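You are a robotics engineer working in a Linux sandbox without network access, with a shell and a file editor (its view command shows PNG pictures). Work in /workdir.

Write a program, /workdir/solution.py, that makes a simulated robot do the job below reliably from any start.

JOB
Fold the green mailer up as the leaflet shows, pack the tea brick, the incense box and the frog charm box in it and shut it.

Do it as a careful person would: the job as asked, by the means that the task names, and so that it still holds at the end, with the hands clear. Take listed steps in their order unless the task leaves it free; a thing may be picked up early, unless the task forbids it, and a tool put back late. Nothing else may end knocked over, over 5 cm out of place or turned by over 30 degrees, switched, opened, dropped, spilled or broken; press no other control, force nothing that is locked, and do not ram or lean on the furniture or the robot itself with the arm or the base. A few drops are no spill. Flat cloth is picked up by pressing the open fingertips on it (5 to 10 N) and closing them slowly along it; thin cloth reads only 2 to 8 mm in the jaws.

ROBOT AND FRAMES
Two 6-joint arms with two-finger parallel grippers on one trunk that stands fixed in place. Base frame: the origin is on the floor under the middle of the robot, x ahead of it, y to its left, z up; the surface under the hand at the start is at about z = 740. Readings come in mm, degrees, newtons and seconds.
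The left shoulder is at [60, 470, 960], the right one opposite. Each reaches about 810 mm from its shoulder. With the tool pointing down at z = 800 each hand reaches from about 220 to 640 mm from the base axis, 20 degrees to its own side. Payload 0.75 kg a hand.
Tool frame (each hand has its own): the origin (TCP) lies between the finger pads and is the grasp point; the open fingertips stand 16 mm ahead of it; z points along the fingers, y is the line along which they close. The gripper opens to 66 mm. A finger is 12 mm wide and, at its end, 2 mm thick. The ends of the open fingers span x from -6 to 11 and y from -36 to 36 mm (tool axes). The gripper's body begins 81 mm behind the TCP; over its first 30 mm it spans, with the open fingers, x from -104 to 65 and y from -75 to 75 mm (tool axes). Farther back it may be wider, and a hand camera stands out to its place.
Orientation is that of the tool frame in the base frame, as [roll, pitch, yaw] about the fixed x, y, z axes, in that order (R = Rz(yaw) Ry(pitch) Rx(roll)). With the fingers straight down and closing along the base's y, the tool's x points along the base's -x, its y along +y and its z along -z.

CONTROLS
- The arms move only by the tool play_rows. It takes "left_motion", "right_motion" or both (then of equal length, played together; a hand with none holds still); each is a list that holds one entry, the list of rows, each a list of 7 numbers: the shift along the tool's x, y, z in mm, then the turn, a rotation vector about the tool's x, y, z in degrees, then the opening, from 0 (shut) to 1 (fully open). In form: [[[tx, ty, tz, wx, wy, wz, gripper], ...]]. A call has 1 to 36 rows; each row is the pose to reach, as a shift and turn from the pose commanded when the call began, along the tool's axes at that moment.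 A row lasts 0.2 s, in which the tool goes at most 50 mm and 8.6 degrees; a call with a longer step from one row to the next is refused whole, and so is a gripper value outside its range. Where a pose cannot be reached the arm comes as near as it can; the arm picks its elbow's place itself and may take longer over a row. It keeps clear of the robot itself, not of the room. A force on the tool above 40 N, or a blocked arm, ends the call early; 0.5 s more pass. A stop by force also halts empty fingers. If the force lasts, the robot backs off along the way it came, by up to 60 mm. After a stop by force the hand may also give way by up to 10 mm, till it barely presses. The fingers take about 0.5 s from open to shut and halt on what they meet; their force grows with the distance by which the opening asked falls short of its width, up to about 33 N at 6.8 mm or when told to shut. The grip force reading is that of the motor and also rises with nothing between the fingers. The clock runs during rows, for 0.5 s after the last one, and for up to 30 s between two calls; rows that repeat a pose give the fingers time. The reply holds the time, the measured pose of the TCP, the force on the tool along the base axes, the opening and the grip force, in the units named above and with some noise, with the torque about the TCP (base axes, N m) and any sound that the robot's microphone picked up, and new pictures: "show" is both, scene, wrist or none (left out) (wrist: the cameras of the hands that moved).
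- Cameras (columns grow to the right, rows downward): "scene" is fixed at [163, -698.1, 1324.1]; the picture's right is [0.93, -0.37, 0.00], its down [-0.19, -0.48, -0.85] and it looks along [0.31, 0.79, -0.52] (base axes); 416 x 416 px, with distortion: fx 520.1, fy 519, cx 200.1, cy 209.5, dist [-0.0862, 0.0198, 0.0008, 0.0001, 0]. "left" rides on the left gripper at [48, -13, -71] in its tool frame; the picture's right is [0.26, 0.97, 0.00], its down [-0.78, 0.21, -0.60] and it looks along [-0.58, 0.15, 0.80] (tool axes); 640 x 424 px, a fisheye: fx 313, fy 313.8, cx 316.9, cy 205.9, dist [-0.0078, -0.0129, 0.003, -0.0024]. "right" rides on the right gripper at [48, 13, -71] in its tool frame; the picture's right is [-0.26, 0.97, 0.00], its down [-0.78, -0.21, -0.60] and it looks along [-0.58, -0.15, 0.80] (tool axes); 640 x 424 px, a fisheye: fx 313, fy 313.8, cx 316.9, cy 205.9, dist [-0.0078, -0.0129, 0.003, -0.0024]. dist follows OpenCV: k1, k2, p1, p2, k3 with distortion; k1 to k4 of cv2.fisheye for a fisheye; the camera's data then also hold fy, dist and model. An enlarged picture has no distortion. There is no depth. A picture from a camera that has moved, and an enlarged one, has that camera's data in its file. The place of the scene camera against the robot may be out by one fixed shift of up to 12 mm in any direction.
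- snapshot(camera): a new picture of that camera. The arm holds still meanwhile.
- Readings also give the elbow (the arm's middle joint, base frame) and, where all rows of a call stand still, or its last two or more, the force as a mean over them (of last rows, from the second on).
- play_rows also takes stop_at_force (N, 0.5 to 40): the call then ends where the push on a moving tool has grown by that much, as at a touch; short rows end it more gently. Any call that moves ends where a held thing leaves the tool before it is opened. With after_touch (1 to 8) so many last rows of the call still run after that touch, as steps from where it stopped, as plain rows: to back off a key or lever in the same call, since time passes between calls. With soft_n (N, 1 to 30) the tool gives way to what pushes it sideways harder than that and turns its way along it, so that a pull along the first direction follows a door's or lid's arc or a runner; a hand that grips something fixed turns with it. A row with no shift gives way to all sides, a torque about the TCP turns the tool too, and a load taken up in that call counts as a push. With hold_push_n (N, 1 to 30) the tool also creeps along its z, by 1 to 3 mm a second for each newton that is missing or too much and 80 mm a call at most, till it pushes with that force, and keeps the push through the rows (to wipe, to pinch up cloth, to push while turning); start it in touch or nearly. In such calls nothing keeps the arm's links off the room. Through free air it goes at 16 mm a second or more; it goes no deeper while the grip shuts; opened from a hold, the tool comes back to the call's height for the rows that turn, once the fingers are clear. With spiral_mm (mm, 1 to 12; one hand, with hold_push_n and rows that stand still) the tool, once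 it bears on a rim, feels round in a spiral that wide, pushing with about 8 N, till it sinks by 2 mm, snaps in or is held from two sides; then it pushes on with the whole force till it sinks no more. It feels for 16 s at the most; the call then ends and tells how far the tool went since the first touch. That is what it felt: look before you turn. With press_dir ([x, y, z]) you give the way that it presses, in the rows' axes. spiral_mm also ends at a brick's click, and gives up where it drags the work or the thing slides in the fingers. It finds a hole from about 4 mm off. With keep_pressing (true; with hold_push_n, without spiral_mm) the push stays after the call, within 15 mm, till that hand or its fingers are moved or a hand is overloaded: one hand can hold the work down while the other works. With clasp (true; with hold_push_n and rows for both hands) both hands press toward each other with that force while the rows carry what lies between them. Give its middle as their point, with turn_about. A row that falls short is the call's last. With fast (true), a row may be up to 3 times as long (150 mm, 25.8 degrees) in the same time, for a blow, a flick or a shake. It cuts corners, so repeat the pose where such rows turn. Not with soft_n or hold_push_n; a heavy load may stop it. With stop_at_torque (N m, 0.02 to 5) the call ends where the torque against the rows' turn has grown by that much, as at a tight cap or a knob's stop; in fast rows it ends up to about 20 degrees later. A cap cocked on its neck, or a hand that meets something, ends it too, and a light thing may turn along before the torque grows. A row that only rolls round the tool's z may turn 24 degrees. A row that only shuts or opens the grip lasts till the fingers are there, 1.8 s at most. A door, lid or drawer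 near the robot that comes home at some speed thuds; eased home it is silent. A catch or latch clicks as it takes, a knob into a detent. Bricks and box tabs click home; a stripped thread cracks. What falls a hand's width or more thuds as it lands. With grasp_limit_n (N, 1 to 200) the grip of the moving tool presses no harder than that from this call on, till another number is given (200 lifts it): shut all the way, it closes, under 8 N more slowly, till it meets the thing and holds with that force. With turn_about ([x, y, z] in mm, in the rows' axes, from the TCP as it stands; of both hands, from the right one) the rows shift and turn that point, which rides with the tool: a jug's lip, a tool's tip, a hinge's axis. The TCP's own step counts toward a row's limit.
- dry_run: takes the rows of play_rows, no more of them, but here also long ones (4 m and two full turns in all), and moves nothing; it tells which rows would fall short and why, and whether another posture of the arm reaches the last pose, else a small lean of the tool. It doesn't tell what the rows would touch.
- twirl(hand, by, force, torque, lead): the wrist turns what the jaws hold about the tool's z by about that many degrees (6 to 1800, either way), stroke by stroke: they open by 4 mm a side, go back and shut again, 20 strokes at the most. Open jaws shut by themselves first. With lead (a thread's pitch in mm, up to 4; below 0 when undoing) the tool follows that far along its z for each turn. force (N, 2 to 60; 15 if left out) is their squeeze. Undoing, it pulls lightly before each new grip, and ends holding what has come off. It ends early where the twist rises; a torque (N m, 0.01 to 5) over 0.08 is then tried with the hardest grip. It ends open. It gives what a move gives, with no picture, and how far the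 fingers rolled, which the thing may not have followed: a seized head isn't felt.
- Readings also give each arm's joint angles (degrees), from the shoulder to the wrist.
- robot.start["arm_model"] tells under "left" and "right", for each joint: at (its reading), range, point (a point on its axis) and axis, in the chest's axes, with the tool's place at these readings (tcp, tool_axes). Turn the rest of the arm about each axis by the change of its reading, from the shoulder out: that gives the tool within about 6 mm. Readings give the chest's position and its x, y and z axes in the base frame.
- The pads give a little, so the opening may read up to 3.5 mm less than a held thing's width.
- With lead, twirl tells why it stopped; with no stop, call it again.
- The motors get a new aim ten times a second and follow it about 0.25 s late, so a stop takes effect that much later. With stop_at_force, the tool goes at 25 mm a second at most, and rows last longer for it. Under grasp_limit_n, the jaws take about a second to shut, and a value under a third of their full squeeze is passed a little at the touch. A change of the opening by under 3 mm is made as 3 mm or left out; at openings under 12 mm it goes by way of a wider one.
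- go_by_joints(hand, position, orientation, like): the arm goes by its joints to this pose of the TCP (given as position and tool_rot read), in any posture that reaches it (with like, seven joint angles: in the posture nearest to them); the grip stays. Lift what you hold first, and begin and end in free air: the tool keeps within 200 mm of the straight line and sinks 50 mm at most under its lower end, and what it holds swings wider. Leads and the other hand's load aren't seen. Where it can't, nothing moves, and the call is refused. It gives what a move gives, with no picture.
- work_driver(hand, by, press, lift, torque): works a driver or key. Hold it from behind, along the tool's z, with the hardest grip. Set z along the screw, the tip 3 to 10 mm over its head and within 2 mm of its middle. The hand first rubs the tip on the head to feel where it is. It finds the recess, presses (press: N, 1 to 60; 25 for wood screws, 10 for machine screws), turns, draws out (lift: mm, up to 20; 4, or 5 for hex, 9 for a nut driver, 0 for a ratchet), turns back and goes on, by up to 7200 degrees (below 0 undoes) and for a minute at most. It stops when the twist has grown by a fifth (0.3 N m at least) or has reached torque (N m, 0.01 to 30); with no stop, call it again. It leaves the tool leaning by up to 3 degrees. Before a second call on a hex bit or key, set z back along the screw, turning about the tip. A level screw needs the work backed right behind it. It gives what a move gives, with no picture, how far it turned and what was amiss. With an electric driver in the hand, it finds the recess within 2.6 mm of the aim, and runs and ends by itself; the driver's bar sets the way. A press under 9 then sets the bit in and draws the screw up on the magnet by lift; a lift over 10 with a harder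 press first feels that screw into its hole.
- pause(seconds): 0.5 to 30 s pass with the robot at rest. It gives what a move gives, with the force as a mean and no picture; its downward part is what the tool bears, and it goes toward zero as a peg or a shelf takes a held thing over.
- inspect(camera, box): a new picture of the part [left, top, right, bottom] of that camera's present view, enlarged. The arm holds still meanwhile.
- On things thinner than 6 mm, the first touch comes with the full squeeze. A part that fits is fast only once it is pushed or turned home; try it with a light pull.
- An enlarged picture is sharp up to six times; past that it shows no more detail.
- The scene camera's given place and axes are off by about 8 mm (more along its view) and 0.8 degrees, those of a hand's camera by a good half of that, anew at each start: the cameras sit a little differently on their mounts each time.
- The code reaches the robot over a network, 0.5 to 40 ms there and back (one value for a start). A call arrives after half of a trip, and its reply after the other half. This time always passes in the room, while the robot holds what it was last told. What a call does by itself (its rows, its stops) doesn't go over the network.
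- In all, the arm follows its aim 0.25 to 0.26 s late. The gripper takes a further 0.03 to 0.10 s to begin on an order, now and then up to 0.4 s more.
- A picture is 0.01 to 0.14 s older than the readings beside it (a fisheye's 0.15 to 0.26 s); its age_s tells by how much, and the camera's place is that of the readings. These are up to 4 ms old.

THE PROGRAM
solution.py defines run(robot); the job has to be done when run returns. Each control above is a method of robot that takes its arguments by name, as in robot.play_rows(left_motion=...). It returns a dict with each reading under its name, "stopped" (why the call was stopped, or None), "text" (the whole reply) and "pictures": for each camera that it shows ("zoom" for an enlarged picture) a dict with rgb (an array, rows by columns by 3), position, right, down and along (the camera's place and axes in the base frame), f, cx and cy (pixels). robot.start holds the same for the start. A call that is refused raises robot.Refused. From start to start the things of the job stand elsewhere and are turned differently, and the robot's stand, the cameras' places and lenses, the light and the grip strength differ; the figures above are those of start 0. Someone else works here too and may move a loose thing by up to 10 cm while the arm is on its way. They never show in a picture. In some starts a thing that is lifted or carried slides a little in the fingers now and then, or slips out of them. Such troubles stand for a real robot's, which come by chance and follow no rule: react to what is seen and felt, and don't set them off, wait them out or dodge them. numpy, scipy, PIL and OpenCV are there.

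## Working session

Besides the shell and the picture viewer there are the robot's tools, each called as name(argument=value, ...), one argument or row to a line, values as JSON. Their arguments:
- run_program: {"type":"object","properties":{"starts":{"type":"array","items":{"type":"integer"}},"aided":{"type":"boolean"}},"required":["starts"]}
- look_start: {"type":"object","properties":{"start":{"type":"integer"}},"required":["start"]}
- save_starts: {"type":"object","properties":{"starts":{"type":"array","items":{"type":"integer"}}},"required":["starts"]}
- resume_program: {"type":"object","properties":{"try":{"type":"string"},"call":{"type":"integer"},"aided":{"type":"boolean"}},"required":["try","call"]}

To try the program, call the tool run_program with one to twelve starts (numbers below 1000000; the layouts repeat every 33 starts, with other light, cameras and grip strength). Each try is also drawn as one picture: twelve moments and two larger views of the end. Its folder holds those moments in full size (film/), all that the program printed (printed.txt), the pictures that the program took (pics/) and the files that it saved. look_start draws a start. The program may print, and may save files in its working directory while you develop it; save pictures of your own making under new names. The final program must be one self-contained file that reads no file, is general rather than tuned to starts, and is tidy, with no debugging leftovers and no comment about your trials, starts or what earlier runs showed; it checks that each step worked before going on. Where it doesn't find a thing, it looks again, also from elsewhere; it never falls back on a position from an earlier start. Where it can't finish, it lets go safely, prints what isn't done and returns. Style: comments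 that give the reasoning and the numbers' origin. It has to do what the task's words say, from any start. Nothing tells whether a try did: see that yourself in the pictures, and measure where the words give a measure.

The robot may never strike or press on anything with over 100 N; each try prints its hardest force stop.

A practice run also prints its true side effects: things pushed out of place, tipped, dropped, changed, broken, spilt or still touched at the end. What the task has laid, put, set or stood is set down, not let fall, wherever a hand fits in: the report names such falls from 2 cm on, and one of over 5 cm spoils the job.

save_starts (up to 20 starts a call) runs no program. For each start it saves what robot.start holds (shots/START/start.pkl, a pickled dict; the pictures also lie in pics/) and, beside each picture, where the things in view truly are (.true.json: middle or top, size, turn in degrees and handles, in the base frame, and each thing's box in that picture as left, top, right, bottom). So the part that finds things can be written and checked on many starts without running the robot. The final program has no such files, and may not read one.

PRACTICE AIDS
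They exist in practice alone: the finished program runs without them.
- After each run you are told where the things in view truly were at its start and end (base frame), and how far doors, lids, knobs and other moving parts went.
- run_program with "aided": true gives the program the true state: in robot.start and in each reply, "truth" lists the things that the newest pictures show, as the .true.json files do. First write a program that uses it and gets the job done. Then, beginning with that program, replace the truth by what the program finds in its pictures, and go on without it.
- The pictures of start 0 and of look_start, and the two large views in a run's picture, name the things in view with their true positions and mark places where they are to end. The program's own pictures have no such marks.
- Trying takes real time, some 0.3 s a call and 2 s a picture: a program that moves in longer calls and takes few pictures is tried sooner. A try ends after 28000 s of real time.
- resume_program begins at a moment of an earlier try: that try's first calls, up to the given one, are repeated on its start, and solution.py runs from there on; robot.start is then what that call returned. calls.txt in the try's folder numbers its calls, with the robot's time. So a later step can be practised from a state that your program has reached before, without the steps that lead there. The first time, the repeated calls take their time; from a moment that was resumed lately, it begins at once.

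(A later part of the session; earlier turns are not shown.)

```bash
cd /workdir/src && sed -i "s/ends = \[(40, 45), (30, 60)\] if wall == 'back' else \[(28, 20), (20, 35)\]/ends = [(55, 22), (60, 26)] if wall == 'back' else [(35, 25), (25, 35)]/" g_fold.py && M=385,8,0 python3 dry.py t3.py; ST=049/square ./mk.sh t3.py
```

```text
   choose (300, 0, 60, 26) 14.12632687108777
   pin (0, -40) [ 0.1  0.2 -1. ]
in         left ease/deck/hand/table [ 29 131  48   6] right ease/deck/hand/table [40 75 50 71]
rest       left ease/deck/hand/table [ 37 131  48   6]
   choose (300, 0, 35, 25) 13.799479518854248
in         left ease/deck/hand/table [17 12 24 20]
rest       left ease/deck/hand/table [ 42 102  24  36]
   choose (300, 0, 60, 26) 14.126326871087798
   pin (0, -40) [-0.  0. -1.]
in         right ease/deck/hand/table [28 75 29  6] left ease/deck/hand/table [15 89 50 89]
rest       right ease/deck/hand/table [ 35 131  29   6]
   choose (300, 0, 35, 25) 13.771286879828587
   pin (0, -40) [-0.  0. -1.]
in         left ease/deck/hand/table [35 89 50 89] right ease/deck/hand/table [15 12 16 20]
rest       right ease/deck/hand/table [ 41 102  16  36]
cpu 6049_start22 ['square 197']
```

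resume_program(
  try="049_start22",
  call=197,
  aided=true,
)

```text
start 22: the program ran to its end; ended at 615 s after 63 calls; force stops 0; side effects: post box is still touched; picture: runs/064_start22/film.png
truly, at the start (base frame, mm): green mailer middle [340.0, 6.0, 741.0], turned -85.0 degrees; tea brick middle [444.0, 275.0, 748.0], turned 142.0 degrees; green mailer inside top [344.0, 7.0, 743.0], turned -85.0 degrees; incense box middle [358.0, -316.0, 748.0], turned 128.0 degrees; frog charm box middle [476.0, -252.0, 748.0], turned 73.0 degrees; green mailer left back ear middle [413.0, 120.0, 741.0], turned to 0.0 degrees (shut 90.0, open 0.0); green mailer left outer wall middle [329.0, 128.0, 741.0], turned to -0.0 degrees (shut 90.0, open 0.0); green mailer left wall top middle [326.0, 164.0, 741.0], turned to -0.0 degrees (shut 90.0, open 0.0); green mailer left inner wall middle [323.0, 200.0, 741.0], turned to -0.0 degrees (shut 90.0, open 0.0); green mailer left lid wing middle [496.0, 122.0, 741.0], turned to 0.0 degrees (shut 90.0, open 0.0); green mailer back wall middle [424.0, 14.0, 741.0], turned to -0.0 degrees (shut 90.0, open 0.0); green mailer left front ear middle [248.0, 106.0, 741.0], turned to -0.0 degrees (shut 90.0, open 0.0); green mailer lid middle [506.0, 21.0, 741.0], turned to -0.0 degrees (shut 90.0, open 0.0); green mailer front wall middle [257.0, -1.0, 741.0], turned to 0.0 degrees (shut 90.0, open 0.0); green mailer right inner wall middle [358.0, -188.0, 741.0], turned to -0.0 degrees (shut 90.0, open 0.0); green mailer tuck flap middle [584.0, 28.0, 741.0], turned to -0.0 degrees (shut 90.0, open 0.0)
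truly, at the end (base frame, mm): green mailer middle [383.0, 6.0, 741.0], turned -90.0 degrees; tea brick middle [444.0, 275.0, 748.0], turned 142.0 degrees; green mailer inside top [387.0, 6.0, 743.0], turned -90.0 degrees; incense box middle [358.0, -316.0, 748.0], turned 128.0 degrees; frog charm box middle [476.0, -252.0, 748.0], turned 73.0 degrees; green mailer left back ear middle [430.0, 91.0, 780.0], turned to 90.3 degrees (shut 90.0, open 0.0); green mailer left front ear middle [339.0, 91.0, 780.0], turned to 92.0 degrees (shut 90.0, open 0.0); green mailer back wall middle [450.0, 6.0, 771.0], turned to 60.8 degrees (shut 90.0, open 0.0); green mailer left outer wall middle [384.0, 128.0, 742.0], turned to 0.0 degrees (shut 90.0, open 0.0); green mailer front wall middle [318.0, 7.0, 771.0], turned to 64.3 degrees (shut 90.0, open 0.0); green mailer left wall top middle [384.0, 165.0, 742.0], turned to 0.7 degrees (shut 90.0, open 0.0); green mailer right back ear middle [429.0, -78.0, 780.0], turned to 92.3 degrees (shut 90.0, open 0.0); green mailer lid middle [490.0, 5.0, 843.0], turned to 0.2 degrees (shut 90.0, open 0.0); green mailer left lid wing middle [490.0, 107.0, 842.0], turned to 0.1 degrees (shut 90.0, open 0.0); green mailer left inner wall middle [384.0, 201.0, 742.0], turned to -0.0 degrees (shut 90.0, open 0.0); green mailer right front ear middle [317.0, -100.0, 770.0], turned to -1.2 degrees (shut 90.0, open 0.0)
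truly, parts that move: green mailer left back ear turns from 90 (shut) to 0 (open) degrees: 0 at the start, -13.9 to 169.7 on the way, 90.3 at the end; green mailer left outer wall turns from 90 (shut) to 0 (open) degrees: -0 at the start, -0 to 0.4 on the way, 0 at the end; green mailer left wall top turns from 90 (shut) to 0 (open) degrees: -0 at the start, -0 to 0.7 on the way, 0.7 at the end; green mailer left inner wall turns from 90 (shut) to 0 (open) degrees: -0 at the start, -0 to -0 on the way, -0 at the end; green mailer left lid wing turns from 90 (shut) to 0 (open) degrees: 0 at the start, 0 to 0.1 on the way, 0.1 at the end; green mailer back wall turns from 90 (shut) to 0 (open) degrees: -0 at the start, -0 to 143 on the way, 60.8 at the end; green mailer left front ear turns from 90 (shut) to 0 (open) degrees: -0 at the start, -7.4 to 171.9 on the way, 92 at the end; green mailer lid turns from 90 (shut) to 0 (open) degrees: -0 at the start, -0 to 8.8 on the way, 0.2 at the end
   choose (300, 0, 55, 22) 18.8
   pin (0, -40) [ 0.1  0.2 -1. ]
   press [-3. -8. 22.]
half at 30.4 106.1 32.2 miss 3.7 1.9 0.8 F -1 3 -0 gap 0.0 25.0 | oF -4 -8 25 | m 382.6 5.4 -0.3 0.0 front=75.5 back=80.5 FE+=-1.3 BE+=58.6 FE-=-1.3 BE-=-1.2
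in at 47.9 53.3 16.5 miss -1.8 0.9 -1.5 F -0 0 -0 gap 0.0 25.2 | oF -3 -7 24 | m 382.6 5.6 -0.3 0.0 back=61.2 BE+=169.7
in own -2,1,-1 oth 0,-1,-1 m 383 6 -0 0 | 
rest own 0,-1,1 oth 0,-0,-1 m 383 6 -0 0 | BE+=90.4
   choose (300, 0, 35, 25) 18.6
   pin (0, -40) [-0.   0.2 -1. ]
   press [ 7.  5. 21.]
half at -29.6 106.2 28.2 miss -2.9 2.0 -3.2 F -1 2 0 gap 0.0 25.8 | oF 6 5 20 | m 383.4 7.4 -0.3 0.0 front=90.9 FE+=55.6
in at -47.8 55.1 16.8 miss 1.9 2.7 -1.2 F 1 0 -1 gap 0.0 25.1 | oF 5 5 20 | m 383.4 7.4 -0.3 0.0 front=64.3 FE+=171.9
in own 2,3,-1 oth -0,-0,-0 m 383 7 -0 0 | 
rest own -1,-0,-1 oth 0,-1,-0 m 383 7 -0 0 | FE+=92.0
   choose (300, 0, 55, 22) 23.4
   pin (0, -40) [-0.  0. -1.]
   press [ 2.  3. 23.]
half at 28.8 106.6 31.9 miss 2.1 2.4 0.5 F 0 1 0 gap 0.0 24.3 | oF 0 1 24 | m 382.6 6.6 -0.3 0.0 back=82.2 BE-=61.2
in at 47.8 54.2 15.6 miss -1.9 1.7 -2.5 F -3 1 -0 gap 0.0 24.8 | oF 1 1 23 | m 382.6 6.6 -0.3 0.0 back=61.0 BE-=172.0
in own -2,2,-2 oth -1,-1,-4 m 383 7 -0 0 | 
rest own -1,1,-1 oth -1,-1,-4 m 383 7 -0 0 | BE-=92.3
   choose (0, 0, 35, 25) 11.9
   pin (0, -40) [ 0. -0. -1.]
   press [-4. -5. 20.]
FAIL 259 Trouble('no free way for the right hand') ['trial:1351', 'fold_ear:1085', 'approach:720', 'swing:702']
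ERR own 1,-1,4 oth 0,-0,0 m 383 6 -1 0 |
```

```bash
cd /workdir/src && python3 - <<'E'
s=open('e_move.py').read()
i,j=s.index("    def swing(self"),s.index("    def rehearse(self")
s=s[:i]+'''    def route(self, arm, goal, grips):
        """Joints, a row apart, that lead to the goal through free air. Two trees of ways are grown from the two ends
        toward random postures till they meet; then corners are cut. Only near a tight end may the way be tight."""
        cloud, ends, dice = self.obstacles(arm), (arm.goal, goal), np.random.default_rng(0)
        rooms = [self.room(arm, end, grip, cloud) for end, grip in zip(ends, grips)]

        def rows_apart(a, b):
            return np.abs((b - a) * self.PACE).max(-1)

        def leg(a, b):
            """The part of the straight way that is free, and whether that is all of it."""
            way = [a + k * (b - a) for k in steps(0, 1, 1 / max(rows_apart(a, b), 1))]
            for k, q in enumerate(way):
                spans = [rows_apart(q, end) for end in ends]
                need = min(25, *(.7 * room + 2.5 * max(span - 1, 0) for room, span in zip(rooms, spans)))
                grip = grips[np.argmin(spans)] if min(spans) < 3 else max(grips)
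                if arm.margin(q) < 1 or self.room(arm, q, grip, cloud) < need:
                    return way[:k], False
            return way, True

        def grow(tree, target):
            way = tree[np.argmin(rows_apart(np.array([way[-1] for way in tree]), target))]
            more, whole = leg(way[-1], target)
            tree += [way + more[:k + 1] for k in range(len(more))]
            return way + more, whole

        trees = [[[end]] for end in ends]
        for k in range(600):
            near = (ends[k % 2], self.PARK)[k % 6 > 3]
            first, _ = grow(trees[k % 2], near + dice.normal(size=6) * (k > 1) * dice.uniform(1, 12) / self.PACE)
            second, met = grow(trees[1 - k % 2], first[-1])
            if met:
                rest, way = (first + second[-2::-1])[::1 - 2 * (k % 2)], [arm.goal]
                while len(rest) > 1:
                    cuts = ((n, *leg(rest[0], rest[n])) for n in range(len(rest) - 1, 1, -2))
                    n, more, _ = next((cut for cut in cuts if cut[2]), (1, rest[1:2], True))
                    way, rest = way + more, rest[n:]
                return way[1:]
        raise Trouble(f'no free way for the {arm.name} hand')

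    def swing(self, arm, q, grip):
        """Goes to the joints q through free air."""
        way, jump = self.route(arm, q, (arm.grip, grip)), False
        grips = np.interp(range(len(way)), (min(2, len(way) / 2 - 2), max(len(way) - 4, len(way) / 2 - 1)), (arm.grip, grip))
        # Rows cannot take the wrist through its stretched posture, so those parts are done by joints.
        for stretched, part in itertools.groupby(zip(way, grips, [NONE] * len(way)), key=lambda row: abs(row[0][4]) < 15):
            part = list(part)
            if jump:
                self.by_joints(arm, part[0][0])
            if not stretched:
                self.play({arm: part})
            jump = stretched

'''+s[j:]
s=s.replace("""over the arm's own side

""","""over the arm's own side
    PACE = vec(2.2, 2.2, 1.6, .9, 1, .8) / 6  # rows per degree of each joint: about 25 mm a row at the hand

""",1)
s=s.replace("        if ease < 8:\n","        if ease < 15:\n")
open('e_move.py','w').write(s)
s=open('g_fold.py').read()
s=s.replace("def stroke_for(look, lean, heading):","def stroke_for(look, leans, headings):")
s=s.replace("np.interp(angle, (60, top), (55, lean))","np.interp(angle, (60, top), leans)").replace("(0, 70, top), (-25, 0, heading))","(0, 70, top), headings)")
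s=s.replace("ends = [(55, 22), (60, 26)] if wall == 'back' else [(35, 25), (25, 35)]","ends = [((55, 55), (-25, 0, 22))] if wall == 'back' else [((45, 35), (-8, 5, 25)), ((40, 25), (0, 15, 35))]")
open('g_fold.py','w').write(s)
E
cat > t3.py <<'E'
def trial(b):
    if hasattr(b,'acc'): b.expect({'front':76,'back':76})
    for s in(1,-1):
        b.face(s); b.fold_ear('back',170); b.fold_ear('front',170)
    b.mark('ears')
    b.face(1); b.scoop(INNERF,70,[(12,10)],9); b.locate(); b.raise_side(); b.mark('side'); b.locate()
    rise,over=roll_poses(b)
    b.pin([(0,-60),(0,-110),(0,-140)],rise+over)
    b.approach(b.own,rise+over); b.go(b.own,*rise[1:],speed=10); b.peek('risen')
    b.expect({('side',1):83,('top',1):45,('inner',1):45})
    b.lift_off(b.other,80*UP); b.peek('alone'); b.mark('alone'); b.locate()
    hold_walls(b,b.sweep(b.own,[rise[-1]]+over)); b.show('held'); b.mark('held')
    if not hasattr(b,'acc') and min(b.true_folds()[k] for k in('front','back'))<80: return
    b.go(b.own,*over,speed=10); b.peek('over')
    b.go(b.own,*[over[-1].moved(grip=0)]*3); b.peek('squeezed'); b.mark('squeezed')
    b.go(b.own,*[over[-1].moved(grip=.5)]*3); b.peek('open'); b.lift_off(b.own,90*UP); b.peek('lifted')
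    press_top(b,(8,16)); b.lift_off(b.other,vec(0,-40,40)); b.peek('end'); b.show('end'); b.mark('one')
E
python3 - <<'E'
s=open('/workdir/src/lib.py').read()
i,j=s.index("def roll_poses"),s.index("def press_top")
s=s[:i]+'''def roll_poses(b,wait=83):
    inner=('inner',1); side,curl=b.fold(('side',1)),b.fold(('top',1))+b.fold(inner)
    def tip(side,curl,reach): return b.spot(inner,vec(0,INNER+reach,-1.5),{('side',1):side,('top',1):.5*curl,inner:.5*curl})
    def tool(lean): return turn(-12*Y)@upright(180,0,lean)
    rise=[finger_at(tip(side+k*(wait-side),curl+max(k,0)*(50-curl),40)+14*(1-k)*Y,tool(10+10*max(k,0)),Y) for k in [-.25,*steps(-.25,1,.1)]]
    rise=[rise[0].moved(vec(0,15,50)),*rise]; over=[]
    for curl in steps(50,176,5):
        point=tip(np.interp(curl,(100,125),(wait,90)),curl,np.interp(curl,(50,100,140,180),(40,36,40,44))); lean=np.interp(curl,(80,125),(20,0)); outside=SIDE+np.interp(curl,(100,125),(30,2.5))
        over.append(finger_at(point,tool(lean),Y,min((outside-point[1])/cos(lean)/66,1)))
    return rise+over[:10],over[10:]
'''+s[j:]
i=s.index("def hold_walls")
s=s[:i]+'''def hold_walls(b,avoid,force=9):
    arm=b.other
    def on_ear(wall,r,angle): return b.spot((wall+' ear',-1),vec(PANELS[wall][1][0]*(WALL+64.1-(r-21.8)*.583),-EAR-r,1.5),{wall:angle})
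    rs={w:min(np.arange(23,42),key=lambda r:abs(abs(on_ear(w,r,b.fold(w))[0])-39)) for w in('front','back')}
    def stroke(look,lean):
        axes=upright(look,0,-lean); low=np.sign(-axes[2,0]); touch=axes@vec(8.5*low,0,-12); poses=[]
        for k in [0,*steps(0,1,.05)]:
            f,k=[on_ear(w,r,b.fold(w)+k*(92-b.fold(w))) for w,r in rs.items()]
            poses.append(Pose((f+k)/2-touch,axes,min((k[0]-f[0]-12)/66,1)))
        return [poses[0].moved(vec(0,-50,25)),poses[0].moved(8*UP),poses[0]],poses
    o={(l,a):stroke(l,a) for l in(90,-90) for a in(50,58,66)}
    enter,pull=o[b.choose(arm,{k:sum(v,[]) for k,v in o.items()},['front','back',('front ear',-1),('back ear',-1)],avoid)]
    b.approach(arm,enter+pull); b.go(arm,*enter[1:],speed=6); b.peek('on ears')
    def pk(t): b.peek(t); print('    holder',b.where(arm).at.round(1),(b.where(arm).at-b.aim(arm).at).round(1),arm.gap)
    b.go(arm,*[pull[0].moved(push=-force*UP*k) for k in(.3,.6,1,1)]); pk('pressed')
    pull=[p.moved(push=-force*UP) for p in pull]; n=len(pull)//3
    for k in range(0,len(pull),n): b.go(arm,*pull[k:k+n],speed=4); pk(k)
    b.expect({'front':90,'back':90})
'''
open('/workdir/src/lib.py','w').write(s)
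E
M=385,8,0 python3 dry.py t3.py; ST=049/square ./mk.sh t3.py
```

```text
   choose (0, 0, (55, 55), (-25, 0, 22)) 14.594731341432563
   pin (0, -40) [ 0.1  0.2 -1. ]
in         left ease/deck/hand/table [ 28 152  50   5] right ease/deck/hand/table [40 75 50 71]
rest       left ease/deck/hand/table [ 32 152  50   5]
   choose (210, 0, (40, 25), (0, 15, 35)) 26.127083503758506
   pin (0, -110) [ 0.1  0.2 -1. ]
in         right ease/deck/hand/table [34 75 50 71] left ease/deck/hand/table [19 25 50 37]
rest       left ease/deck/hand/table [43 77 50 54]
   choose (0, 0, (55, 55), (-25, 0, 22)) 14.594731341432663
   pin (0, -40) [-0.  0. -1.]
in         right ease/deck/hand/table [27 75 34  5] left ease/deck/hand/table [15 89 50 89]
rest       right ease/deck/hand/table [ 30 152  34   5]
   choose (210, 0, (40, 25), (0, 15, 35)) 26.12708350375881
   pin (0, -110) [ 0.   0.7 -0.7]
in         left ease/deck/hand/table [35 89 50 16] right ease/deck/hand/table [17 25 50 37]
rest       right ease/deck/hand/table [42 77 50 54]
   choose (-90, 0) 32.0
   pin (12, 10) [ 0.2  0.1 -1. ]
rest       left ease/deck/hand/table [ 35 150  46  16] right ease/deck/hand/table [16 81 50 80]
   choose (90, 0) 22.142113099558856Traceback (most recent call last):
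  File "/workdir/src/dry.py", line 30, in <module>
    t=time.time(); trial(Dry()); print('cpu %.0f'%(time.time()-t))
                   ~~~~~^^^^^^^
  File "/workdir/tmp/all.py", line 1375, in trial
    b.face(1); b.scoop(INNERF,70,[(12,10)],9); b.locate(); b.raise_side(); b.mark('side'); b.locate()
                                                           ~~~~~~~~~~~~^^
  File "/workdir/tmp/all.py", line 1134, in raise_side
    self.pin([(12, 10), (10, -20), (10, -50)], sum(parts, []), [dict(zip(keys, path[-1]))])
    ~~~~~~~~^^^^^^^^^^^^^^^^^^^^^^^^^^^^^^^^^^^^^^^^^^^^^^^^^^^^^^^^^^^^^^^^^^^^^^^^^^^^^^^
  File "/workdir/tmp/all.py", line 860, in pin
    raise Trouble('no place to hold the blank')
Trouble: no place to hold the blank
049_start22 ['square 197']
```

```bash
cd /workdir/src && python3 - <<'E'
s=open('g_fold.py').read()
s=s.replace("path = [now + k * (vec(90, 25, 25) - now)","path = [now + k * (vec(80, 22, 22) - now)")
s=s.replace("self.pin([(12, 10), (10, -20), (10, -50)], sum(parts, [])","self.pin(BASE_POINTS, sum(parts, [])")
s=s.replace("self.pin([(0, -40), (0, -110), (0, -140)], push + leave)","self.pin(BASE_POINTS, push + leave)")
open('g_fold.py','w').write(s)
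s=open('c_card.py').read()
s=s.replace("\n\n\ndef both(","\nBASE_POINTS = [(0, -40), (10, -30), (0, -50), (15, -45), (0, -20), (0, -115), (0, -140)]\n\n\ndef both(",1)
open('c_card.py','w').write(s)
E
sed -i 's/b.pin(\[(0,-60),(0,-110),(0,-140)\],rise+over)/b.pin(BASE_POINTS,rise)/' t3.py; sed -i "s/b.expect({'front':76,'back':76})/b.expect({'front':66,'back':63})/" t3.py
M=385,8,0 python3 dry.py t3.py | tail -12; ST=049/square ./mk.sh t3.py
```

```text
rest       left ease/deck/hand/table [ 34 128  46  78] right ease/deck/hand/table [18 92 50 75]
   choose (-90, 0) 32.0
   pin (0, -40) [-0. -0. -1.]
   pin (0, -40) [-0.   0.2 -1. ]
   choose (90, 50) 22.0
    holder [ -0.  -69.4  66. ] [0. 0. 0.] 66.0
    holder [ -0.5 -69.4  63.7] [0. 0. 0.] 66.0
    holder [ -1.1 -69.4  59.3] [0. 0. 0.] 66.0
    holder [ -1.5 -69.4  53.3] [0. 0. 0.] 66.0
held       right ease/deck/hand/table [31 92  6 63] left ease/deck/hand/table [28 77 13 71]
end        left ease/deck/hand/table [ 39  65  32 102] right ease/deck/hand/table [ 38 130  45  63]
cpu 7049_start22 ['square 197']
```

```bash
cd /workdir/src && python3 - <<'E'
s=open('e_move.py').read()
i=s.index("    def free_poses(self")
s=s[:i]+'''    def free_poses(self, arm, points, hand, card):
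        """Poses of the shut hand on any of the points, the best first: easy, upright, and well clear of the clouds
        of the other hand (the robot itself refuses to come within some 20 mm) and of the card."""
        options = []
        for yaw, lean, way in itertools.product(range(0, 360, 30), (0, 12, 24, 34, 42), range(0, 360, 30)):
            axes = upright(yaw, lean * cos(way), lean * sin(way))
            for rank, point in enumerate(points if lean or not way else []):
                pose = Pose(vec(*point, CARD), axes)
                at = self.to_base(pose)
                ease = max(map(arm.ease, arm.postures(*at)), default=0)
                body = BODY_POINTS @ at[1].T + at[0]
                if ease < 22 or deck_distance(body) < 22 or body[:, 2].min() < TABLE + 22:
                    continue
                room = min(hand_distance(*at, 0, card), 16)
                room = min(room, hand_distance(*at, 0, hand) - 14) if room > 5 else 0
                if room > 5:
                    options.append((room + .2 * min(ease, 40) - .1 * lean - 2 * rank, pose))
        return [pose for _, pose in sorted(options, key=lambda option: -option[0])]

'''
open('e_move.py','w').write(s)
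s=open('g_fold.py').read()
i,j=s.index("    def lift_off(self"),s.index("    def press(self")
s=s[:i]+'''    def lift_off(self, arm, step=None):
        """Takes the force off, then the hand away: back along its fingers, unless told otherwise."""
        pose = self.aim(arm).moved(push=NONE)
        step = -50 * pose.axes[:, 2] if step is None else step
        self.go(arm, pose)
        self.go(arm, pose.moved(step / 5), pose.moved(step), speed=10)

    def pin(self, points, stroke, shapes=(), force=24, stay=False):
        """The other hand pins the blank to the table, at one of the points where it is clear of the own hand's
        stroke and of the shapes that the card will take."""
        card = np.vstack([self.standing(), *(self.shaped(shape).cloud() for shape in shapes)])
        card, hand = card[card[:, 2] > TABLE + 8], self.sweep(self.own, stroke)
        held = self.aim(self.other)
        if held.push.any() and any(norm(held.at[:2] - point) < 12 for point in points):
            if hand_distance(*self.to_base(held), 0, card) > 6 and hand_distance(*self.to_base(held), 0, hand) > 22:
                return
        for arm in self.arms.values():
            if arm.push.any():
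                self.lift_off(arm)
        if not stay:
            self.stand_back(self.own)
        for pose in self.free_poses(self.other, points, hand, card)[:40]:
            down = [pose.moved(-height * pose.axes[:, 2]) for height in (50, 12, 0)]
            if self.is_free(self.other, down, 4):
                self.report('pin', pose.at, pose.axes[:, 2])
                self.approach(self.other, down)
                self.go(self.other, down[1], speed=10)
                self.go(self.other, down[2], speed=2)
                self.press(self.other, force)
                return
        raise Trouble('no place to hold the blank')

'''+s[j:]
open('g_fold.py','w').write(s)
s=open('c_card.py').read()
s=s.replace("BASE_POINTS = [(0, -40), (10, -30), (0, -50), (15, -45), (0, -20), (0, -115), (0, -140)]","BASE_POINTS = [(0, -40), (0, -20), (0, -55), (0, -125)]")
open('c_card.py','w').write(s)
E
sed -i 's/b.lift_off(b.other,80\*UP)/b.lift_off(b.other)/' t3.py
M=385,8,0 python3 dry.py t3.py ; ST=049/square ./mk.sh t3.py
```

```text
   choose (300, 0, (55, 55), (-25, 0, 22)) 24.161509111586838
   pin [  0. -40.   3.] [ 0.1  0.2 -1. ]
in         left ease/deck/hand/table [ 27 140  46  13] right ease/deck/hand/table [40 75 50 71]
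rest       left ease/deck/hand/table [ 31 140  46  16]
   choose (240, 0, (45, 35), (-8, 5, 25)) 27.53277454933287
   pin [  0. -40.   3.] [-0.   0.4 -0.9]
in         right ease/deck/hand/table [34 75 50 51] left ease/deck/hand/table [19 28 33 33]
rest       left ease/deck/hand/table [39 98 33 53]
   choose (300, 0, (55, 55), (-25, 0, 22)) 24.161509111587065
   pin [  0. -40.   3.] [-0.  0. -1.]
in         right ease/deck/hand/table [26 88 30 13] left ease/deck/hand/table [15 53 50 89]
rest       right ease/deck/hand/table [ 30 140  30  16]
   choose (240, 0, (45, 35), (-8, 5, 25)) 27.532774549333027
   pin [   0. -125.    3.] [ 0. -0. -1.]
in         left ease/deck/hand/table [34 93 50 89] right ease/deck/hand/table [17 28 50 33]
rest       right ease/deck/hand/table [38 98 50 53]
   choose (-90, 0) 32.0
   pin [12. 10.  3.] [ 0.2  0.1 -1. ]
rest       left ease/deck/hand/table [ 38 146  46  78] right ease/deck/hand/table [16 81 50 80]
   choose (-90, 0) 32.0
   pin [   0. -125.    3.] [ 0. -0. -1.]
   choose (90, 50) 22.0
    holder [ -0.  -69.4  66. ] [0. 0. 0.] 66.0
    holder [ -0.5 -69.4  63.7] [0. 0. 0.] 66.0
    holder [ -1.1 -69.4  59.3] [0. 0. 0.] 66.0
    holder [ -1.5 -69.4  53.3] [0. 0. 0.] 66.0
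held       right ease/deck/hand/table [30 81 49 63] left ease/deck/hand/table [28 77 50 71]
end        left ease/deck/hand/table [ 39  65  32 102] right ease/deck/hand/table [ 38 130  41  63]
cpu 9049_start22 ['square 197']
```

```bash
cd /workdir/src && sed -i 's/BASE_POINTS = .*/BASE_POINTS = [(0, -40), (0, -20), (0, -55)]/' c_card.py && sed -i 's/self.pin(BASE_POINTS, push + leave)/self.pin(BASE_POINTS + [(0, -125)], push + leave)/' g_fold.py && M=385,8,0 python3 dry.py t3.py | tail -11; ST=049/square ./mk.sh t3.py
```

```text
   choose (-90, 0) 32.0
   pin [  0. -20.   3.] [ 0.2  0.1 -1. ]
   pin [  0. -40.   3.] [-0. -0. -1.]
   choose (90, 50) 22.0
    holder [ -0.  -69.4  66. ] [0. 0. 0.] 66.0
    holder [ -0.5 -69.4  63.7] [0. 0. 0.] 66.0
    holder [ -1.1 -69.4  59.3] [0. 0. 0.] 66.0
    holder [ -1.5 -69.4  53.3] [0. 0. 0.] 66.0
held       right ease/deck/hand/table [30 65 11 63] left ease/deck/hand/table [28 77 23 71]
end        left ease/deck/hand/table [ 39  65  32 102] right ease/deck/hand/table [ 38 130  41  63]
cpu 10049_start22 ['square 197']
```

resume_program(
  try="049_start22",
  call=197,
  aided=true,
)

```text
start 22: the program ran to its end; ended at 771 s after 135 calls; force stops 0; side effects: post box left inner is still touched; post box right front ear is still touched; picture: runs/065_start22/film.png
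truly, at the start (base frame, mm): green mailer middle [340.0, 6.0, 741.0], turned -85.0 degrees; tea brick middle [444.0, 275.0, 748.0], turned 142.0 degrees; green mailer inside top [344.0, 7.0, 743.0], turned -85.0 degrees; incense box middle [358.0, -316.0, 748.0], turned 128.0 degrees; frog charm box middle [476.0, -252.0, 748.0], turned 73.0 degrees; green mailer left back ear middle [413.0, 120.0, 741.0], turned to 0.0 degrees (shut 90.0, open 0.0); green mailer left outer wall middle [329.0, 128.0, 741.0], turned to -0.0 degrees (shut 90.0, open 0.0); green mailer left wall top middle [326.0, 164.0, 741.0], turned to -0.0 degrees (shut 90.0, open 0.0); green mailer left inner wall middle [323.0, 200.0, 741.0], turned to -0.0 degrees (shut 90.0, open 0.0); green mailer left lid wing middle [496.0, 122.0, 741.0], turned to 0.0 degrees (shut 90.0, open 0.0); green mailer back wall middle [424.0, 14.0, 741.0], turned to -0.0 degrees (shut 90.0, open 0.0); green mailer left front ear middle [248.0, 106.0, 741.0], turned to -0.0 degrees (shut 90.0, open 0.0); green mailer lid middle [506.0, 21.0, 741.0], turned to -0.0 degrees (shut 90.0, open 0.0); green mailer front wall middle [257.0, -1.0, 741.0], turned to 0.0 degrees (shut 90.0, open 0.0); green mailer right inner wall middle [358.0, -188.0, 741.0], turned to -0.0 degrees (shut 90.0, open 0.0); green mailer tuck flap middle [584.0, 28.0, 741.0], turned to -0.0 degrees (shut 90.0, open 0.0)
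truly, at the end (base frame, mm): green mailer middle [385.0, 8.0, 741.0], turned -92.0 degrees; tea brick middle [444.0, 275.0, 748.0], turned 142.0 degrees; green mailer inside top [389.0, 7.0, 743.0], turned -92.0 degrees; incense box middle [358.0, -316.0, 748.0], turned 128.0 degrees; frog charm box middle [476.0, -252.0, 748.0], turned 73.0 degrees; green mailer left wall top middle [389.0, 94.0, 812.0], turned to 27.1 degrees (shut 90.0, open 0.0); green mailer left inner wall middle [387.0, 60.0, 817.0], turned to 59.0 degrees (shut 90.0, open 0.0); green mailer right back ear middle [419.0, -79.0, 778.0], turned to 89.3 degrees (shut 90.0, open 0.0); green mailer right front ear middle [355.0, -77.0, 772.0], turned to 88.4 degrees (shut 90.0, open 0.0); green mailer left outer wall middle [389.0, 96.0, 775.0], turned to 90.1 degrees (shut 90.0, open 0.0); green mailer left front ear middle [362.0, 93.0, 772.0], turned to 92.3 degrees (shut 90.0, open 0.0); green mailer left back ear middle [426.0, 91.0, 778.0], turned to 89.7 degrees (shut 90.0, open 0.0); green mailer right outer wall middle [380.0, -114.0, 742.0], turned to 0.0 degrees (shut 90.0, open 0.0); green mailer left lid wing middle [472.0, 106.0, 852.0], turned to 0.1 degrees (shut 90.0, open 0.0); green mailer right lid wing middle [464.0, -97.0, 852.0], turned to -1.5 degrees (shut 90.0, open 0.0); green mailer front wall middle [336.0, 10.0, 775.0], turned to 92.8 degrees (shut 90.0, open 0.0)
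truly, parts that move: green mailer left back ear turns from 90 (shut) to 0 (open) degrees: 0 at the start, -1.2 to 165.5 on the way, 89.7 at the end; green mailer left outer wall turns from 90 (shut) to 0 (open) degrees: -0 at the start, -0 to 90.2 on the way, 90.1 at the end; green mailer left wall top turns from 90 (shut) to 0 (open) degrees: -0 at the start, -0 to 29.4 on the way, 27.1 at the end; green mailer left inner wall turns from 90 (shut) to 0 (open) degrees: -0 at the start, -0 to 60.2 on the way, 59 at the end; green mailer left lid wing turns from 90 (shut) to 0 (open) degrees: 0 at the start, 0 to 0.1 on the way, 0.1 at the end; green mailer back wall turns from 90 (shut) to 0 (open) degrees: -0 at the start, -0 to 90.2 on the way, 64 at the end; green mailer left front ear turns from 90 (shut) to 0 (open) degrees: -0 at the start, -1.3 to 172 on the way, 92.3 at the end; green mailer lid turns from 90 (shut) to 0 (open) degrees: -0 at the start, -0 to 0.4 on the way, 0.3 at the end
 own -2,2,-2 oth -0,-0,-2 m 385 7 -0 0 | 
rest own -2,1,-0 oth -0,-0,-2 m 385 7 -0 0 | BE-=89.3
   choose (240, 0, (45, 35), (-8, 5, 25)) 26.2
   pin [   0. -125.    3.] [ 0. -0. -1.]
   press [-1. -0. 21.]
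half at -29.6 107.6 27.3 miss -2.4 2.6 -3.9 F -1 3 -1 gap 0.0 24.7 | oF -0 -1 22 | m 386.4 5.7 -0.3 0.0 front=86.6 FE-=53.7
in at -46.1 53.7 18.2 miss 1.5 0.7 -0.6 F 1 -1 -1 gap 0.0 24.7 | oF -1 -1 22 | m 386.4 5.6 -0.3 0.0 front=60.5 FE-=172.0
in own 1,1,-1 oth 0,0,0 m 386 6 -0 0 | 
rest own 0,-0,-0 oth 0,0,0 m 386 6 -0 0 | FE-=92.7
   choose (90, 0) 32.0
   pin [12. 10.  3.] [ 0.2  0.1 -1. ]
   press [ -7. -11.  25.]
   press [ 2. -2.  6.]
loaded at 20.8 208.2 3.4 miss -0.9 3.9 -0.8 F -4 13 10 gap 35.4 5.4 | oF -0 -7 31 | m 387.6 7.4 -0.3 0.0 
up at 16.7 160.6 61.2 miss -5.0 0.9 -9.0 F 1 4 -0 gap 3.0 5.5 | oF -1 -7 28 | m 387.6 7.7 -0.3 0.0 S+=14.7 T+=26.7 I+=43.4
rest own 0,-1,2 oth 0,0,-1 m 388 8 -0 0 | S+=0.3 T+=8.1 I+=18.5
   choose (-90, 0) 32.0
   pin [  0. -40.   3.] [-0. -0. -1.]
   press [-1. -2. 23.]
part at 21.2 154.0 71.6 miss -0.8 1.8 -2.4 F -1 2 -0 gap 66.0 0.7 | oF 0 -0 24 | m 388.4 8.0 -0.2 0.0 S+=13.4 T+=16.7 I+=29.2
part at 22.3 62.3 112.9 miss 0.3 0.8 0.1 F 1 -2 1 gap 33.4 0.2 | oF 1 -1 24 | m 388.4 8.0 -0.2 0.0 S+=71.2 T+=22.5 I+=38.1
part at 22.3 154.3 147.3 miss 0.3 -0.3 0.8 F -1 0 -2 gap 64.6 0.1 | oF 0 0 24 | m 388.1 8.1 -0.4 0.0 T+=10.0 I+=19.9
risen at 2.4 85.9 71.3 miss 1.1 -1.1 2.7 F 0 0 1 gap 64.8 0.1 | oF 0 -0 24 | m 388.2 8.0 -0.4 0.0 BE+=89.2 S+=89.4 T+=29.3 I+=60.2
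alone at 2.3 85.5 71.7 miss 1.0 -1.4 3.0 F -0 -0 0 gap 64.8 0.7 | oF 4 5 1 | m 388.4 7.9 -0.2 0.0 T+=28.5
   choose (90, 50) 22.0
on ears at 2.4 85.4 72.5 miss 1.1 -1.7 3.8 F -1 -0 2 gap 64.8 0.2 | oF -0 1 0 | m 388.3 8.0 -0.3 0.0 T+=27.4 I+=59.4 FE-=91.5
pressed at 2.4 85.4 72.7 miss 1.1 -1.7 4.0 F -2 -0 1 gap 64.8 0.1 | oF -1 1 8 | m 388.3 8.0 -0.3 0.0 
    holder [ -1.2 -70.6  65. ] [-0.3 -1.1 -1.3] 64.0
0 at 2.6 85.4 72.8 miss 1.3 -1.7 4.1 F 1 0 1 gap 64.8 0.0 | oF 2 0 8 | m 388.3 8.0 -0.3 0.0 FE-=90.0 BE-=88.1
    holder [ -0.5 -71.2  63.1] [-0.3 -1.6 -0.7] 47.3
7 at 2.7 85.4 72.9 miss 1.4 -1.7 4.2 F -0 -0 2 gap 64.8 0.6 | oF -1 -1 8 | m 388.4 7.9 -0.2 0.0 front=79.4 S+=90.2
    holder [ -0.5 -71.   58.4] [-0.9 -1.5 -0.6] 23.9
14 at 2.9 85.4 72.9 miss 1.5 -1.7 4.2 F -0 0 0 gap 64.8 0.1 | oF -3 -2 7 | m 385.4 7.8 -2.3 0.0 front=92.8 FE-=88.4 BE-=89.3 W-=-1.5
    holder [ -0.5 -72.   48.3] [-1.5 -2.5 -4.1] 4.6
held own 2,-2,4 oth -1,-2,-4 m 385 8 -2 0 |
```

```bash
cd /workdir; cat runs/065*/printed.txt | cut -c1-210 | grep -v '^   press\|choose\|^in own' | head -40
```

```text
   pin [  0. -40.   3.] [ 0.1  0.2 -1. ]
half at 31.4 106.9 31.7 miss 4.3 1.8 0.5 F 2 2 0 gap 0.0 24.8 | oF -4 -7 24 | m 382.6 5.0 -0.2 0.0 front=75.5 back=88.4 FE+=-1.3 BE+=49.1 FE-=-1.3 BE-=-1.2
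in at 45.9 54.1 17.2 miss -1.7 1.1 -1.6 F -1 2 0 gap 0.0 25.2 | oF -3 -6 23 | m 382.6 5.0 -0.2 0.0 back=61.1 BE+=165.5
rest own -0,-1,1 oth -0,-1,-2 m 383 5 -0 0 | BE+=88.4
   pin [  0. -40.   3.] [-0.   0.4 -0.9]
half at -30.3 108.1 26.9 miss -3.1 3.0 -4.3 F -2 3 0 gap 0.0 25.8 | oF 3 2 26 | m 384.6 8.0 -0.2 0.0 front=86.5 FE+=48.2
in at -45.7 55.6 17.9 miss 1.9 2.6 -1.0 F 0 1 -1 gap 0.0 25.1 | oF 2 2 26 | m 384.4 8.0 -0.2 0.0 front=62.3 FE+=172.0
rest own -2,-0,-1 oth 0,-1,-0 m 384 8 -0 0 | FE+=92.4
   pin [  0. -40.   3.] [-0.  0. -1.]
half at 30.2 108.0 31.6 miss 3.0 2.9 0.4 F 3 2 0 gap 0.0 24.9 | oF 1 1 27 | m 385.4 7.0 -0.2 0.0 back=90.2 BE-=54.7
in at 45.7 54.5 16.7 miss -1.9 1.5 -2.1 F -2 2 0 gap 0.0 24.8 | oF 1 1 26 | m 385.4 7.0 -0.2 0.0 back=64.1 BE-=167.0
rest own -2,1,-0 oth -0,-0,-2 m 385 7 -0 0 | BE-=89.3
   pin [   0. -125.    3.] [ 0. -0. -1.]
half at -29.6 107.6 27.3 miss -2.4 2.6 -3.9 F -1 3 -1 gap 0.0 24.7 | oF -0 -1 22 | m 386.4 5.7 -0.3 0.0 front=86.6 FE-=53.7
in at -46.1 53.7 18.2 miss 1.5 0.7 -0.6 F 1 -1 -1 gap 0.0 24.7 | oF -1 -1 22 | m 386.4 5.6 -0.3 0.0 front=60.5 FE-=172.0
rest own 0,-0,-0 oth 0,0,0 m 386 6 -0 0 | FE-=92.7
   pin [12. 10.  3.] [ 0.2  0.1 -1. ]
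loaded at 20.8 208.2 3.4 miss -0.9 3.9 -0.8 F -4 13 10 gap 35.4 5.4 | oF -0 -7 31 | m 387.6 7.4 -0.3 0.0 
up at 16.7 160.6 61.2 miss -5.0 0.9 -9.0 F 1 4 -0 gap 3.0 5.5 | oF -1 -7 28 | m 387.6 7.7 -0.3 0.0 S+=14.7 T+=26.7 I+=43.4
rest own 0,-1,2 oth 0,0,-1 m 388 8 -0 0 | S+=0.3 T+=8.1 I+=18.5
   pin [  0. -40.   3.] [-0. -0. -1.]
part at 21.2 154.0 71.6 miss -0.8 1.8 -2.4 F -1 2 -0 gap 66.0 0.7 | oF 0 -0 24 | m 388.4 8.0 -0.2 0.0 S+=13.4 T+=16.7 I+=29.2
part at 22.3 62.3 112.9 miss 0.3 0.8 0.1 F 1 -2 1 gap 33.4 0.2 | oF 1 -1 24 | m 388.4 8.0 -0.2 0.0 S+=71.2 T+=22.5 I+=38.1
part at 22.3 154.3 147.3 miss 0.3 -0.3 0.8 F -1 0 -2 gap 64.6 0.1 | oF 0 0 24 | m 388.1 8.1 -0.4 0.0 T+=10.0 I+=19.9
risen at 2.4 85.9 71.3 miss 1.1 -1.1 2.7 F 0 0 1 gap 64.8 0.1 | oF 0 -0 24 | m 388.2 8.0 -0.4 0.0 BE+=89.2 S+=89.4 T+=29.3 I+=60.2
alone at 2.3 85.5 71.7 miss 1.0 -1.4 3.0 F -0 -0 0 gap 64.8 0.7 | oF 4 5 1 | m 388.4 7.9 -0.2 0.0 T+=28.5
on ears at 2.4 85.4 72.5 miss 1.1 -1.7 3.8 F -1 -0 2 gap 64.8 0.2 | oF -0 1 0 | m 388.3 8.0 -0.3 0.0 T+=27.4 I+=59.4 FE-=91.5
pressed at 2.4 85.4 72.7 miss 1.1 -1.7 4.0 F -2 -0 1 gap 64.8 0.1 | oF -1 1 8 | m 388.3 8.0 -0.3 0.0 
    holder [ -1.2 -70.6  65. ] [-0.3 -1.1 -1.3] 64.0
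0 at 2.6 85.4 72.8 miss 1.3 -1.7 4.1 F 1 0 1 gap 64.8 0.0 | oF 2 0 8 | m 388.3 8.0 -0.3 0.0 FE-=90.0 BE-=88.1
    holder [ -0.5 -71.2  63.1] [-0.3 -1.6 -0.7] 47.3
7 at 2.7 85.4 72.9 miss 1.4 -1.7 4.2 F -0 -0 2 gap 64.8 0.6 | oF -1 -1 8 | m 388.4 7.9 -0.2 0.0 front=79.4 S+=90.2
    holder [ -0.5 -71.   58.4] [-0.9 -1.5 -0.6] 23.9
14 at 2.9 85.4 72.9 miss 1.5 -1.7 4.2 F -0 0 0 gap 64.8 0.1 | oF -3 -2 7 | m 385.4 7.8 -2.3 0.0 front=92.8 FE-=88.4 BE-=89.3 W-=-1.5
    holder [ -0.5 -72.   48.3] [-1.5 -2.5 -4.1] 4.6
held own 2,-2,4 oth -1,-2,-4 m 385 8 -2 0 | 
```

```bash
cd /workdir/src && python3 - <<'E'
s=open('lib.py').read()
s=s.replace("""    def stroke(look,lean):
        axes=upright(look,0,-lean); low=np.sign(-axes[2,0]); touch=axes@vec(8.5*low,0,-12); poses=[]""","""    def stroke(look,heading,lean):
        axes=rz(-heading)@upright(look,0,-lean); low=np.sign(-axes[2,0]); touch=axes@vec(8.5*low,0,-12); poses=[]""")
s=s.replace("""    o={(l,a):stroke(l,a) for l in(90,-90) for a in(50,58,66)}
    enter,pull=o[b.choose(arm,{k:sum(v,[]) for k,v in o.items()},['front','back',('front ear',-1),('back ear',-1)],avoid)]
""","""    o={(l,h,a):stroke(l,h,a) for l in(90,-90) for h in(0,10) for a in(66,72,78)}
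    m=b.mailer; b.expect({'front':92,'back':92})
    enter,pull=o[b.choose(arm,{k:v[1] for k,v in o.items()},['front','back',('front ear',-1),('back ear',-1)],avoid)]; b.mailer=m
""")
open('lib.py','w').write(s)
E
cat > t3.py <<'E'
def trial(b):
    dry=hasattr(b,'acc')
    if dry: b.expect({'front':61,'back':63,('front ear',1):90,('back ear',1):90,('front ear',-1):90,('back ear',-1):90})
    b.face(1); b.locate()
    m=b.mailer; b.expect({('side',1):42,('top',1):12,('inner',1):17}); rise,over=roll_poses(b); b.mailer=m
    if dry: b.approach(b.own,rise+over); b.go(b.own,*rise[1:])
    hold_walls(b,b.sweep(b.own,[rise[-1]]+over)); b.show('held'); b.mark('held')
    b.go(b.own,*over,speed=10); b.peek('over')
    b.go(b.own,*[over[-1].moved(grip=0)]*3); b.peek('squeezed'); b.mark('squeezed')
    b.go(b.own,*[over[-1].moved(grip=.5)]*3); b.peek('open'); b.lift_off(b.own,90*UP); b.peek('lifted')
    press_top(b,(8,16)); b.lift_off(b.other,vec(0,-40,40)); b.peek('end'); b.show('end'); b.mark('one')
E
M=385,8,0 python3 dry.py t3.py | tail; ST=065/alone ./mk.sh t3.py
```

```text
   choose (90, 0, 66) 12.0
    holder [ -0.6 -70.5  70.4] [0. 0. 0.] 66.0
    holder [ -0.2 -70.5  67.9] [0. 0. 0.] 66.0
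    holder [  0.2 -70.5  63. ] [0. 0. 0.] 66.0
    holder [  0.5 -70.5  56.1] [0. 0. 0.] 66.0
held       left ease/deck/hand/table [ 28  77  50 125] right ease/deck/hand/table [ 16 115  50  37]
end        left ease/deck/hand/table [ 39  65  50 102] right ease/deck/hand/table [ 44 131  50  37]
cpu 1
065_start22 ['alone 318']
```

```bash
cd /workdir/src && sed -i 's/{k:v\[1\] for k,v in o.items()}/{k:v[1][-3:] for k,v in o.items()}/' lib.py && M=385,8,0 python3 dry.py t3.py | tail; ST=065/alone ./mk.sh t3.py
```

```text
   choose (90, 10, 72) 27.179450098500126
    holder [  1.9 -71.1  71.9] [0. 0. 0.] 66.0
    holder [  2.2 -71.1  69.4] [0. 0. 0.] 66.0
    holder [  2.6 -71.1  64.5] [0. 0. 0.] 66.0
    holder [  2.9 -71.1  57.6] [0. 0. 0.] 66.0
held       left ease/deck/hand/table [ 28  77  50 125] right ease/deck/hand/table [ 17 114  50  28]
end        left ease/deck/hand/table [ 39  65  50 102] right ease/deck/hand/table [ 43 115  50  28]
cpu 1065_start22 ['alone 318']
```

resume_program(
  try="065_start22",
  call=318,
  aided=true,
)

```text
start 22: the program ran to its end; ended at 776 s after 19 calls; force stops 0; side effects: post box left side is still touched; post box left inner is still touched; post box right front ear is still touched; picture: runs/066_start22/film.png
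truly, at the start (base frame, mm): green mailer middle [340.0, 6.0, 741.0], turned -85.0 degrees; tea brick middle [444.0, 275.0, 748.0], turned 142.0 degrees; green mailer inside top [344.0, 7.0, 743.0], turned -85.0 degrees; incense box middle [358.0, -316.0, 748.0], turned 128.0 degrees; frog charm box middle [476.0, -252.0, 748.0], turned 73.0 degrees; green mailer left back ear middle [413.0, 120.0, 741.0], turned to 0.0 degrees (shut 90.0, open 0.0); green mailer left outer wall middle [329.0, 128.0, 741.0], turned to -0.0 degrees (shut 90.0, open 0.0); green mailer left wall top middle [326.0, 164.0, 741.0], turned to -0.0 degrees (shut 90.0, open 0.0); green mailer left inner wall middle [323.0, 200.0, 741.0], turned to -0.0 degrees (shut 90.0, open 0.0); green mailer left lid wing middle [496.0, 122.0, 741.0], turned to 0.0 degrees (shut 90.0, open 0.0); green mailer back wall middle [424.0, 14.0, 741.0], turned to -0.0 degrees (shut 90.0, open 0.0); green mailer left front ear middle [248.0, 106.0, 741.0], turned to -0.0 degrees (shut 90.0, open 0.0); green mailer lid middle [506.0, 21.0, 741.0], turned to -0.0 degrees (shut 90.0, open 0.0); green mailer front wall middle [257.0, -1.0, 741.0], turned to 0.0 degrees (shut 90.0, open 0.0); green mailer right inner wall middle [358.0, -188.0, 741.0], turned to -0.0 degrees (shut 90.0, open 0.0); green mailer tuck flap middle [584.0, 28.0, 741.0], turned to -0.0 degrees (shut 90.0, open 0.0)
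truly, at the end (base frame, mm): green mailer middle [385.0, 8.0, 741.0], turned -93.0 degrees; tea brick middle [444.0, 275.0, 748.0], turned 142.0 degrees; incense box middle [358.0, -316.0, 748.0], turned 128.0 degrees; frog charm box middle [476.0, -252.0, 748.0], turned 73.0 degrees; green mailer left inner wall middle [389.0, 86.0, 780.0], turned to 121.1 degrees (shut 90.0, open 0.0); green mailer left outer wall middle [390.0, 96.0, 775.0], turned to 90.3 degrees (shut 90.0, open 0.0); green mailer left front ear middle [362.0, 94.0, 773.0], turned to 90.1 degrees (shut 90.0, open 0.0); green mailer left wall top middle [390.0, 93.0, 811.0], turned to 50.4 degrees (shut 90.0, open 0.0); green mailer right back ear middle [421.0, -79.0, 779.0], turned to 89.2 degrees (shut 90.0, open 0.0); green mailer left back ear middle [429.0, 91.0, 779.0], turned to 89.9 degrees (shut 90.0, open 0.0); green mailer right front ear middle [353.0, -77.0, 773.0], turned to 86.0 degrees (shut 90.0, open 0.0); green mailer right outer wall middle [379.0, -114.0, 742.0], turned to 0.0 degrees (shut 90.0, open 0.0); green mailer front wall middle [335.0, 11.0, 775.0], turned to 90.1 degrees (shut 90.0, open 0.0); green mailer right lid wing middle [468.0, -98.0, 851.0], turned to 0.0 degrees (shut 90.0, open 0.0); green mailer right wall top middle [377.0, -151.0, 742.0], turned to 0.2 degrees (shut 90.0, open 0.0); green mailer back wall middle [447.0, 5.0, 773.0], turned to 71.4 degrees (shut 90.0, open 0.0)
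truly, parts that move: green mailer left back ear turns from 90 (shut) to 0 (open) degrees: 0 at the start, -1.2 to 165.5 on the way, 89.9 at the end; green mailer left outer wall turns from 90 (shut) to 0 (open) degrees: -0 at the start, -0 to 90.3 on the way, 90.3 at the end; green mailer left wall top turns from 90 (shut) to 0 (open) degrees: -0 at the start, -0 to 50.4 on the way, 50.4 at the end; green mailer left inner wall turns from 90 (shut) to 0 (open) degrees: -0 at the start, -0 to 121.2 on the way, 121.1 at the end; green mailer left lid wing turns from 90 (shut) to 0 (open) degrees: 0 at the start, 0 to 0.1 on the way, 0.1 at the end; green mailer back wall turns from 90 (shut) to 0 (open) degrees: -0 at the start, -0 to 90.2 on the way, 71.4 at the end; green mailer left front ear turns from 90 (shut) to 0 (open) degrees: -0 at the start, -1.3 to 172 on the way, 90.1 at the end; green mailer lid turns from 90 (shut) to 0 (open) degrees: -0 at the start, -0 to 0.4 on the way, 0.3 at the end
   choose (90, 10, 78) 27.1
on ears at 2.5 85.5 72.7 miss 1.2 -1.6 4.0 F 1 -1 2 gap 64.8 0.1 | oF -2 -1 2 | m 388.3 8.0 -0.3 0.0 T+=27.5 I+=59.4
pressed at 2.6 85.4 72.8 miss 1.2 -1.7 4.1 F -0 -0 0 gap 64.8 0.2 | oF -1 0 7 | m 388.3 8.0 -0.3 0.0 
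    holder [ -1.3 -70.6  72.2] [-2.8  0.3 -1. ] 65.5
0 at 2.7 85.5 72.9 miss 1.4 -1.6 4.3 F -1 0 1 gap 64.8 0.4 | oF -4 -1 10 | m 388.3 8.0 -0.3 0.0 FE-=89.2 BE-=90.3
    holder [  0.2 -71.5  70.6] [-1.9 -0.6 -0.2] 47.2
7 at 2.8 85.4 73.0 miss 1.5 -1.7 4.4 F -0 0 1 gap 64.8 0.0 | oF 2 -0 8 | m 388.3 8.0 -0.3 0.0 S+=90.2 FE-=82.1 BE-=89.6
    holder [  5.6 -74.8  65.4] [ 2.9 -3.9 -0.7] 25.1
14 at 2.8 85.5 73.1 miss 1.5 -1.6 4.4 F -1 -0 2 gap 64.8 0.3 | oF -2 -4 10 | m 386.0 7.7 -2.0 0.0 FE-=80.8
    holder [  4.5 -75.5  56.4] [ 1.2 -4.6 -3. ] 4.8
held own 1,-2,4 oth 1,-5,-3 m 386 8 -2 0 | 
! 334 ['stopped in row 18 (left hand): the held thing left the tool; the commanded pose is now the measured one']
FAIL 336 Trouble('a move was cut short: stopped in row 18 (left hand): the held thing left the tool; the commanded pose is now the measured one') ['trial:1381', 'go:654', 'play:651']
ERR own -0,0,-0 oth 0,0,0 m 385 8 -3 0 | front=90.0 FE+=90.1 BE+=89.9 T+=50.4 I+=121.1 FE-=86.0
```

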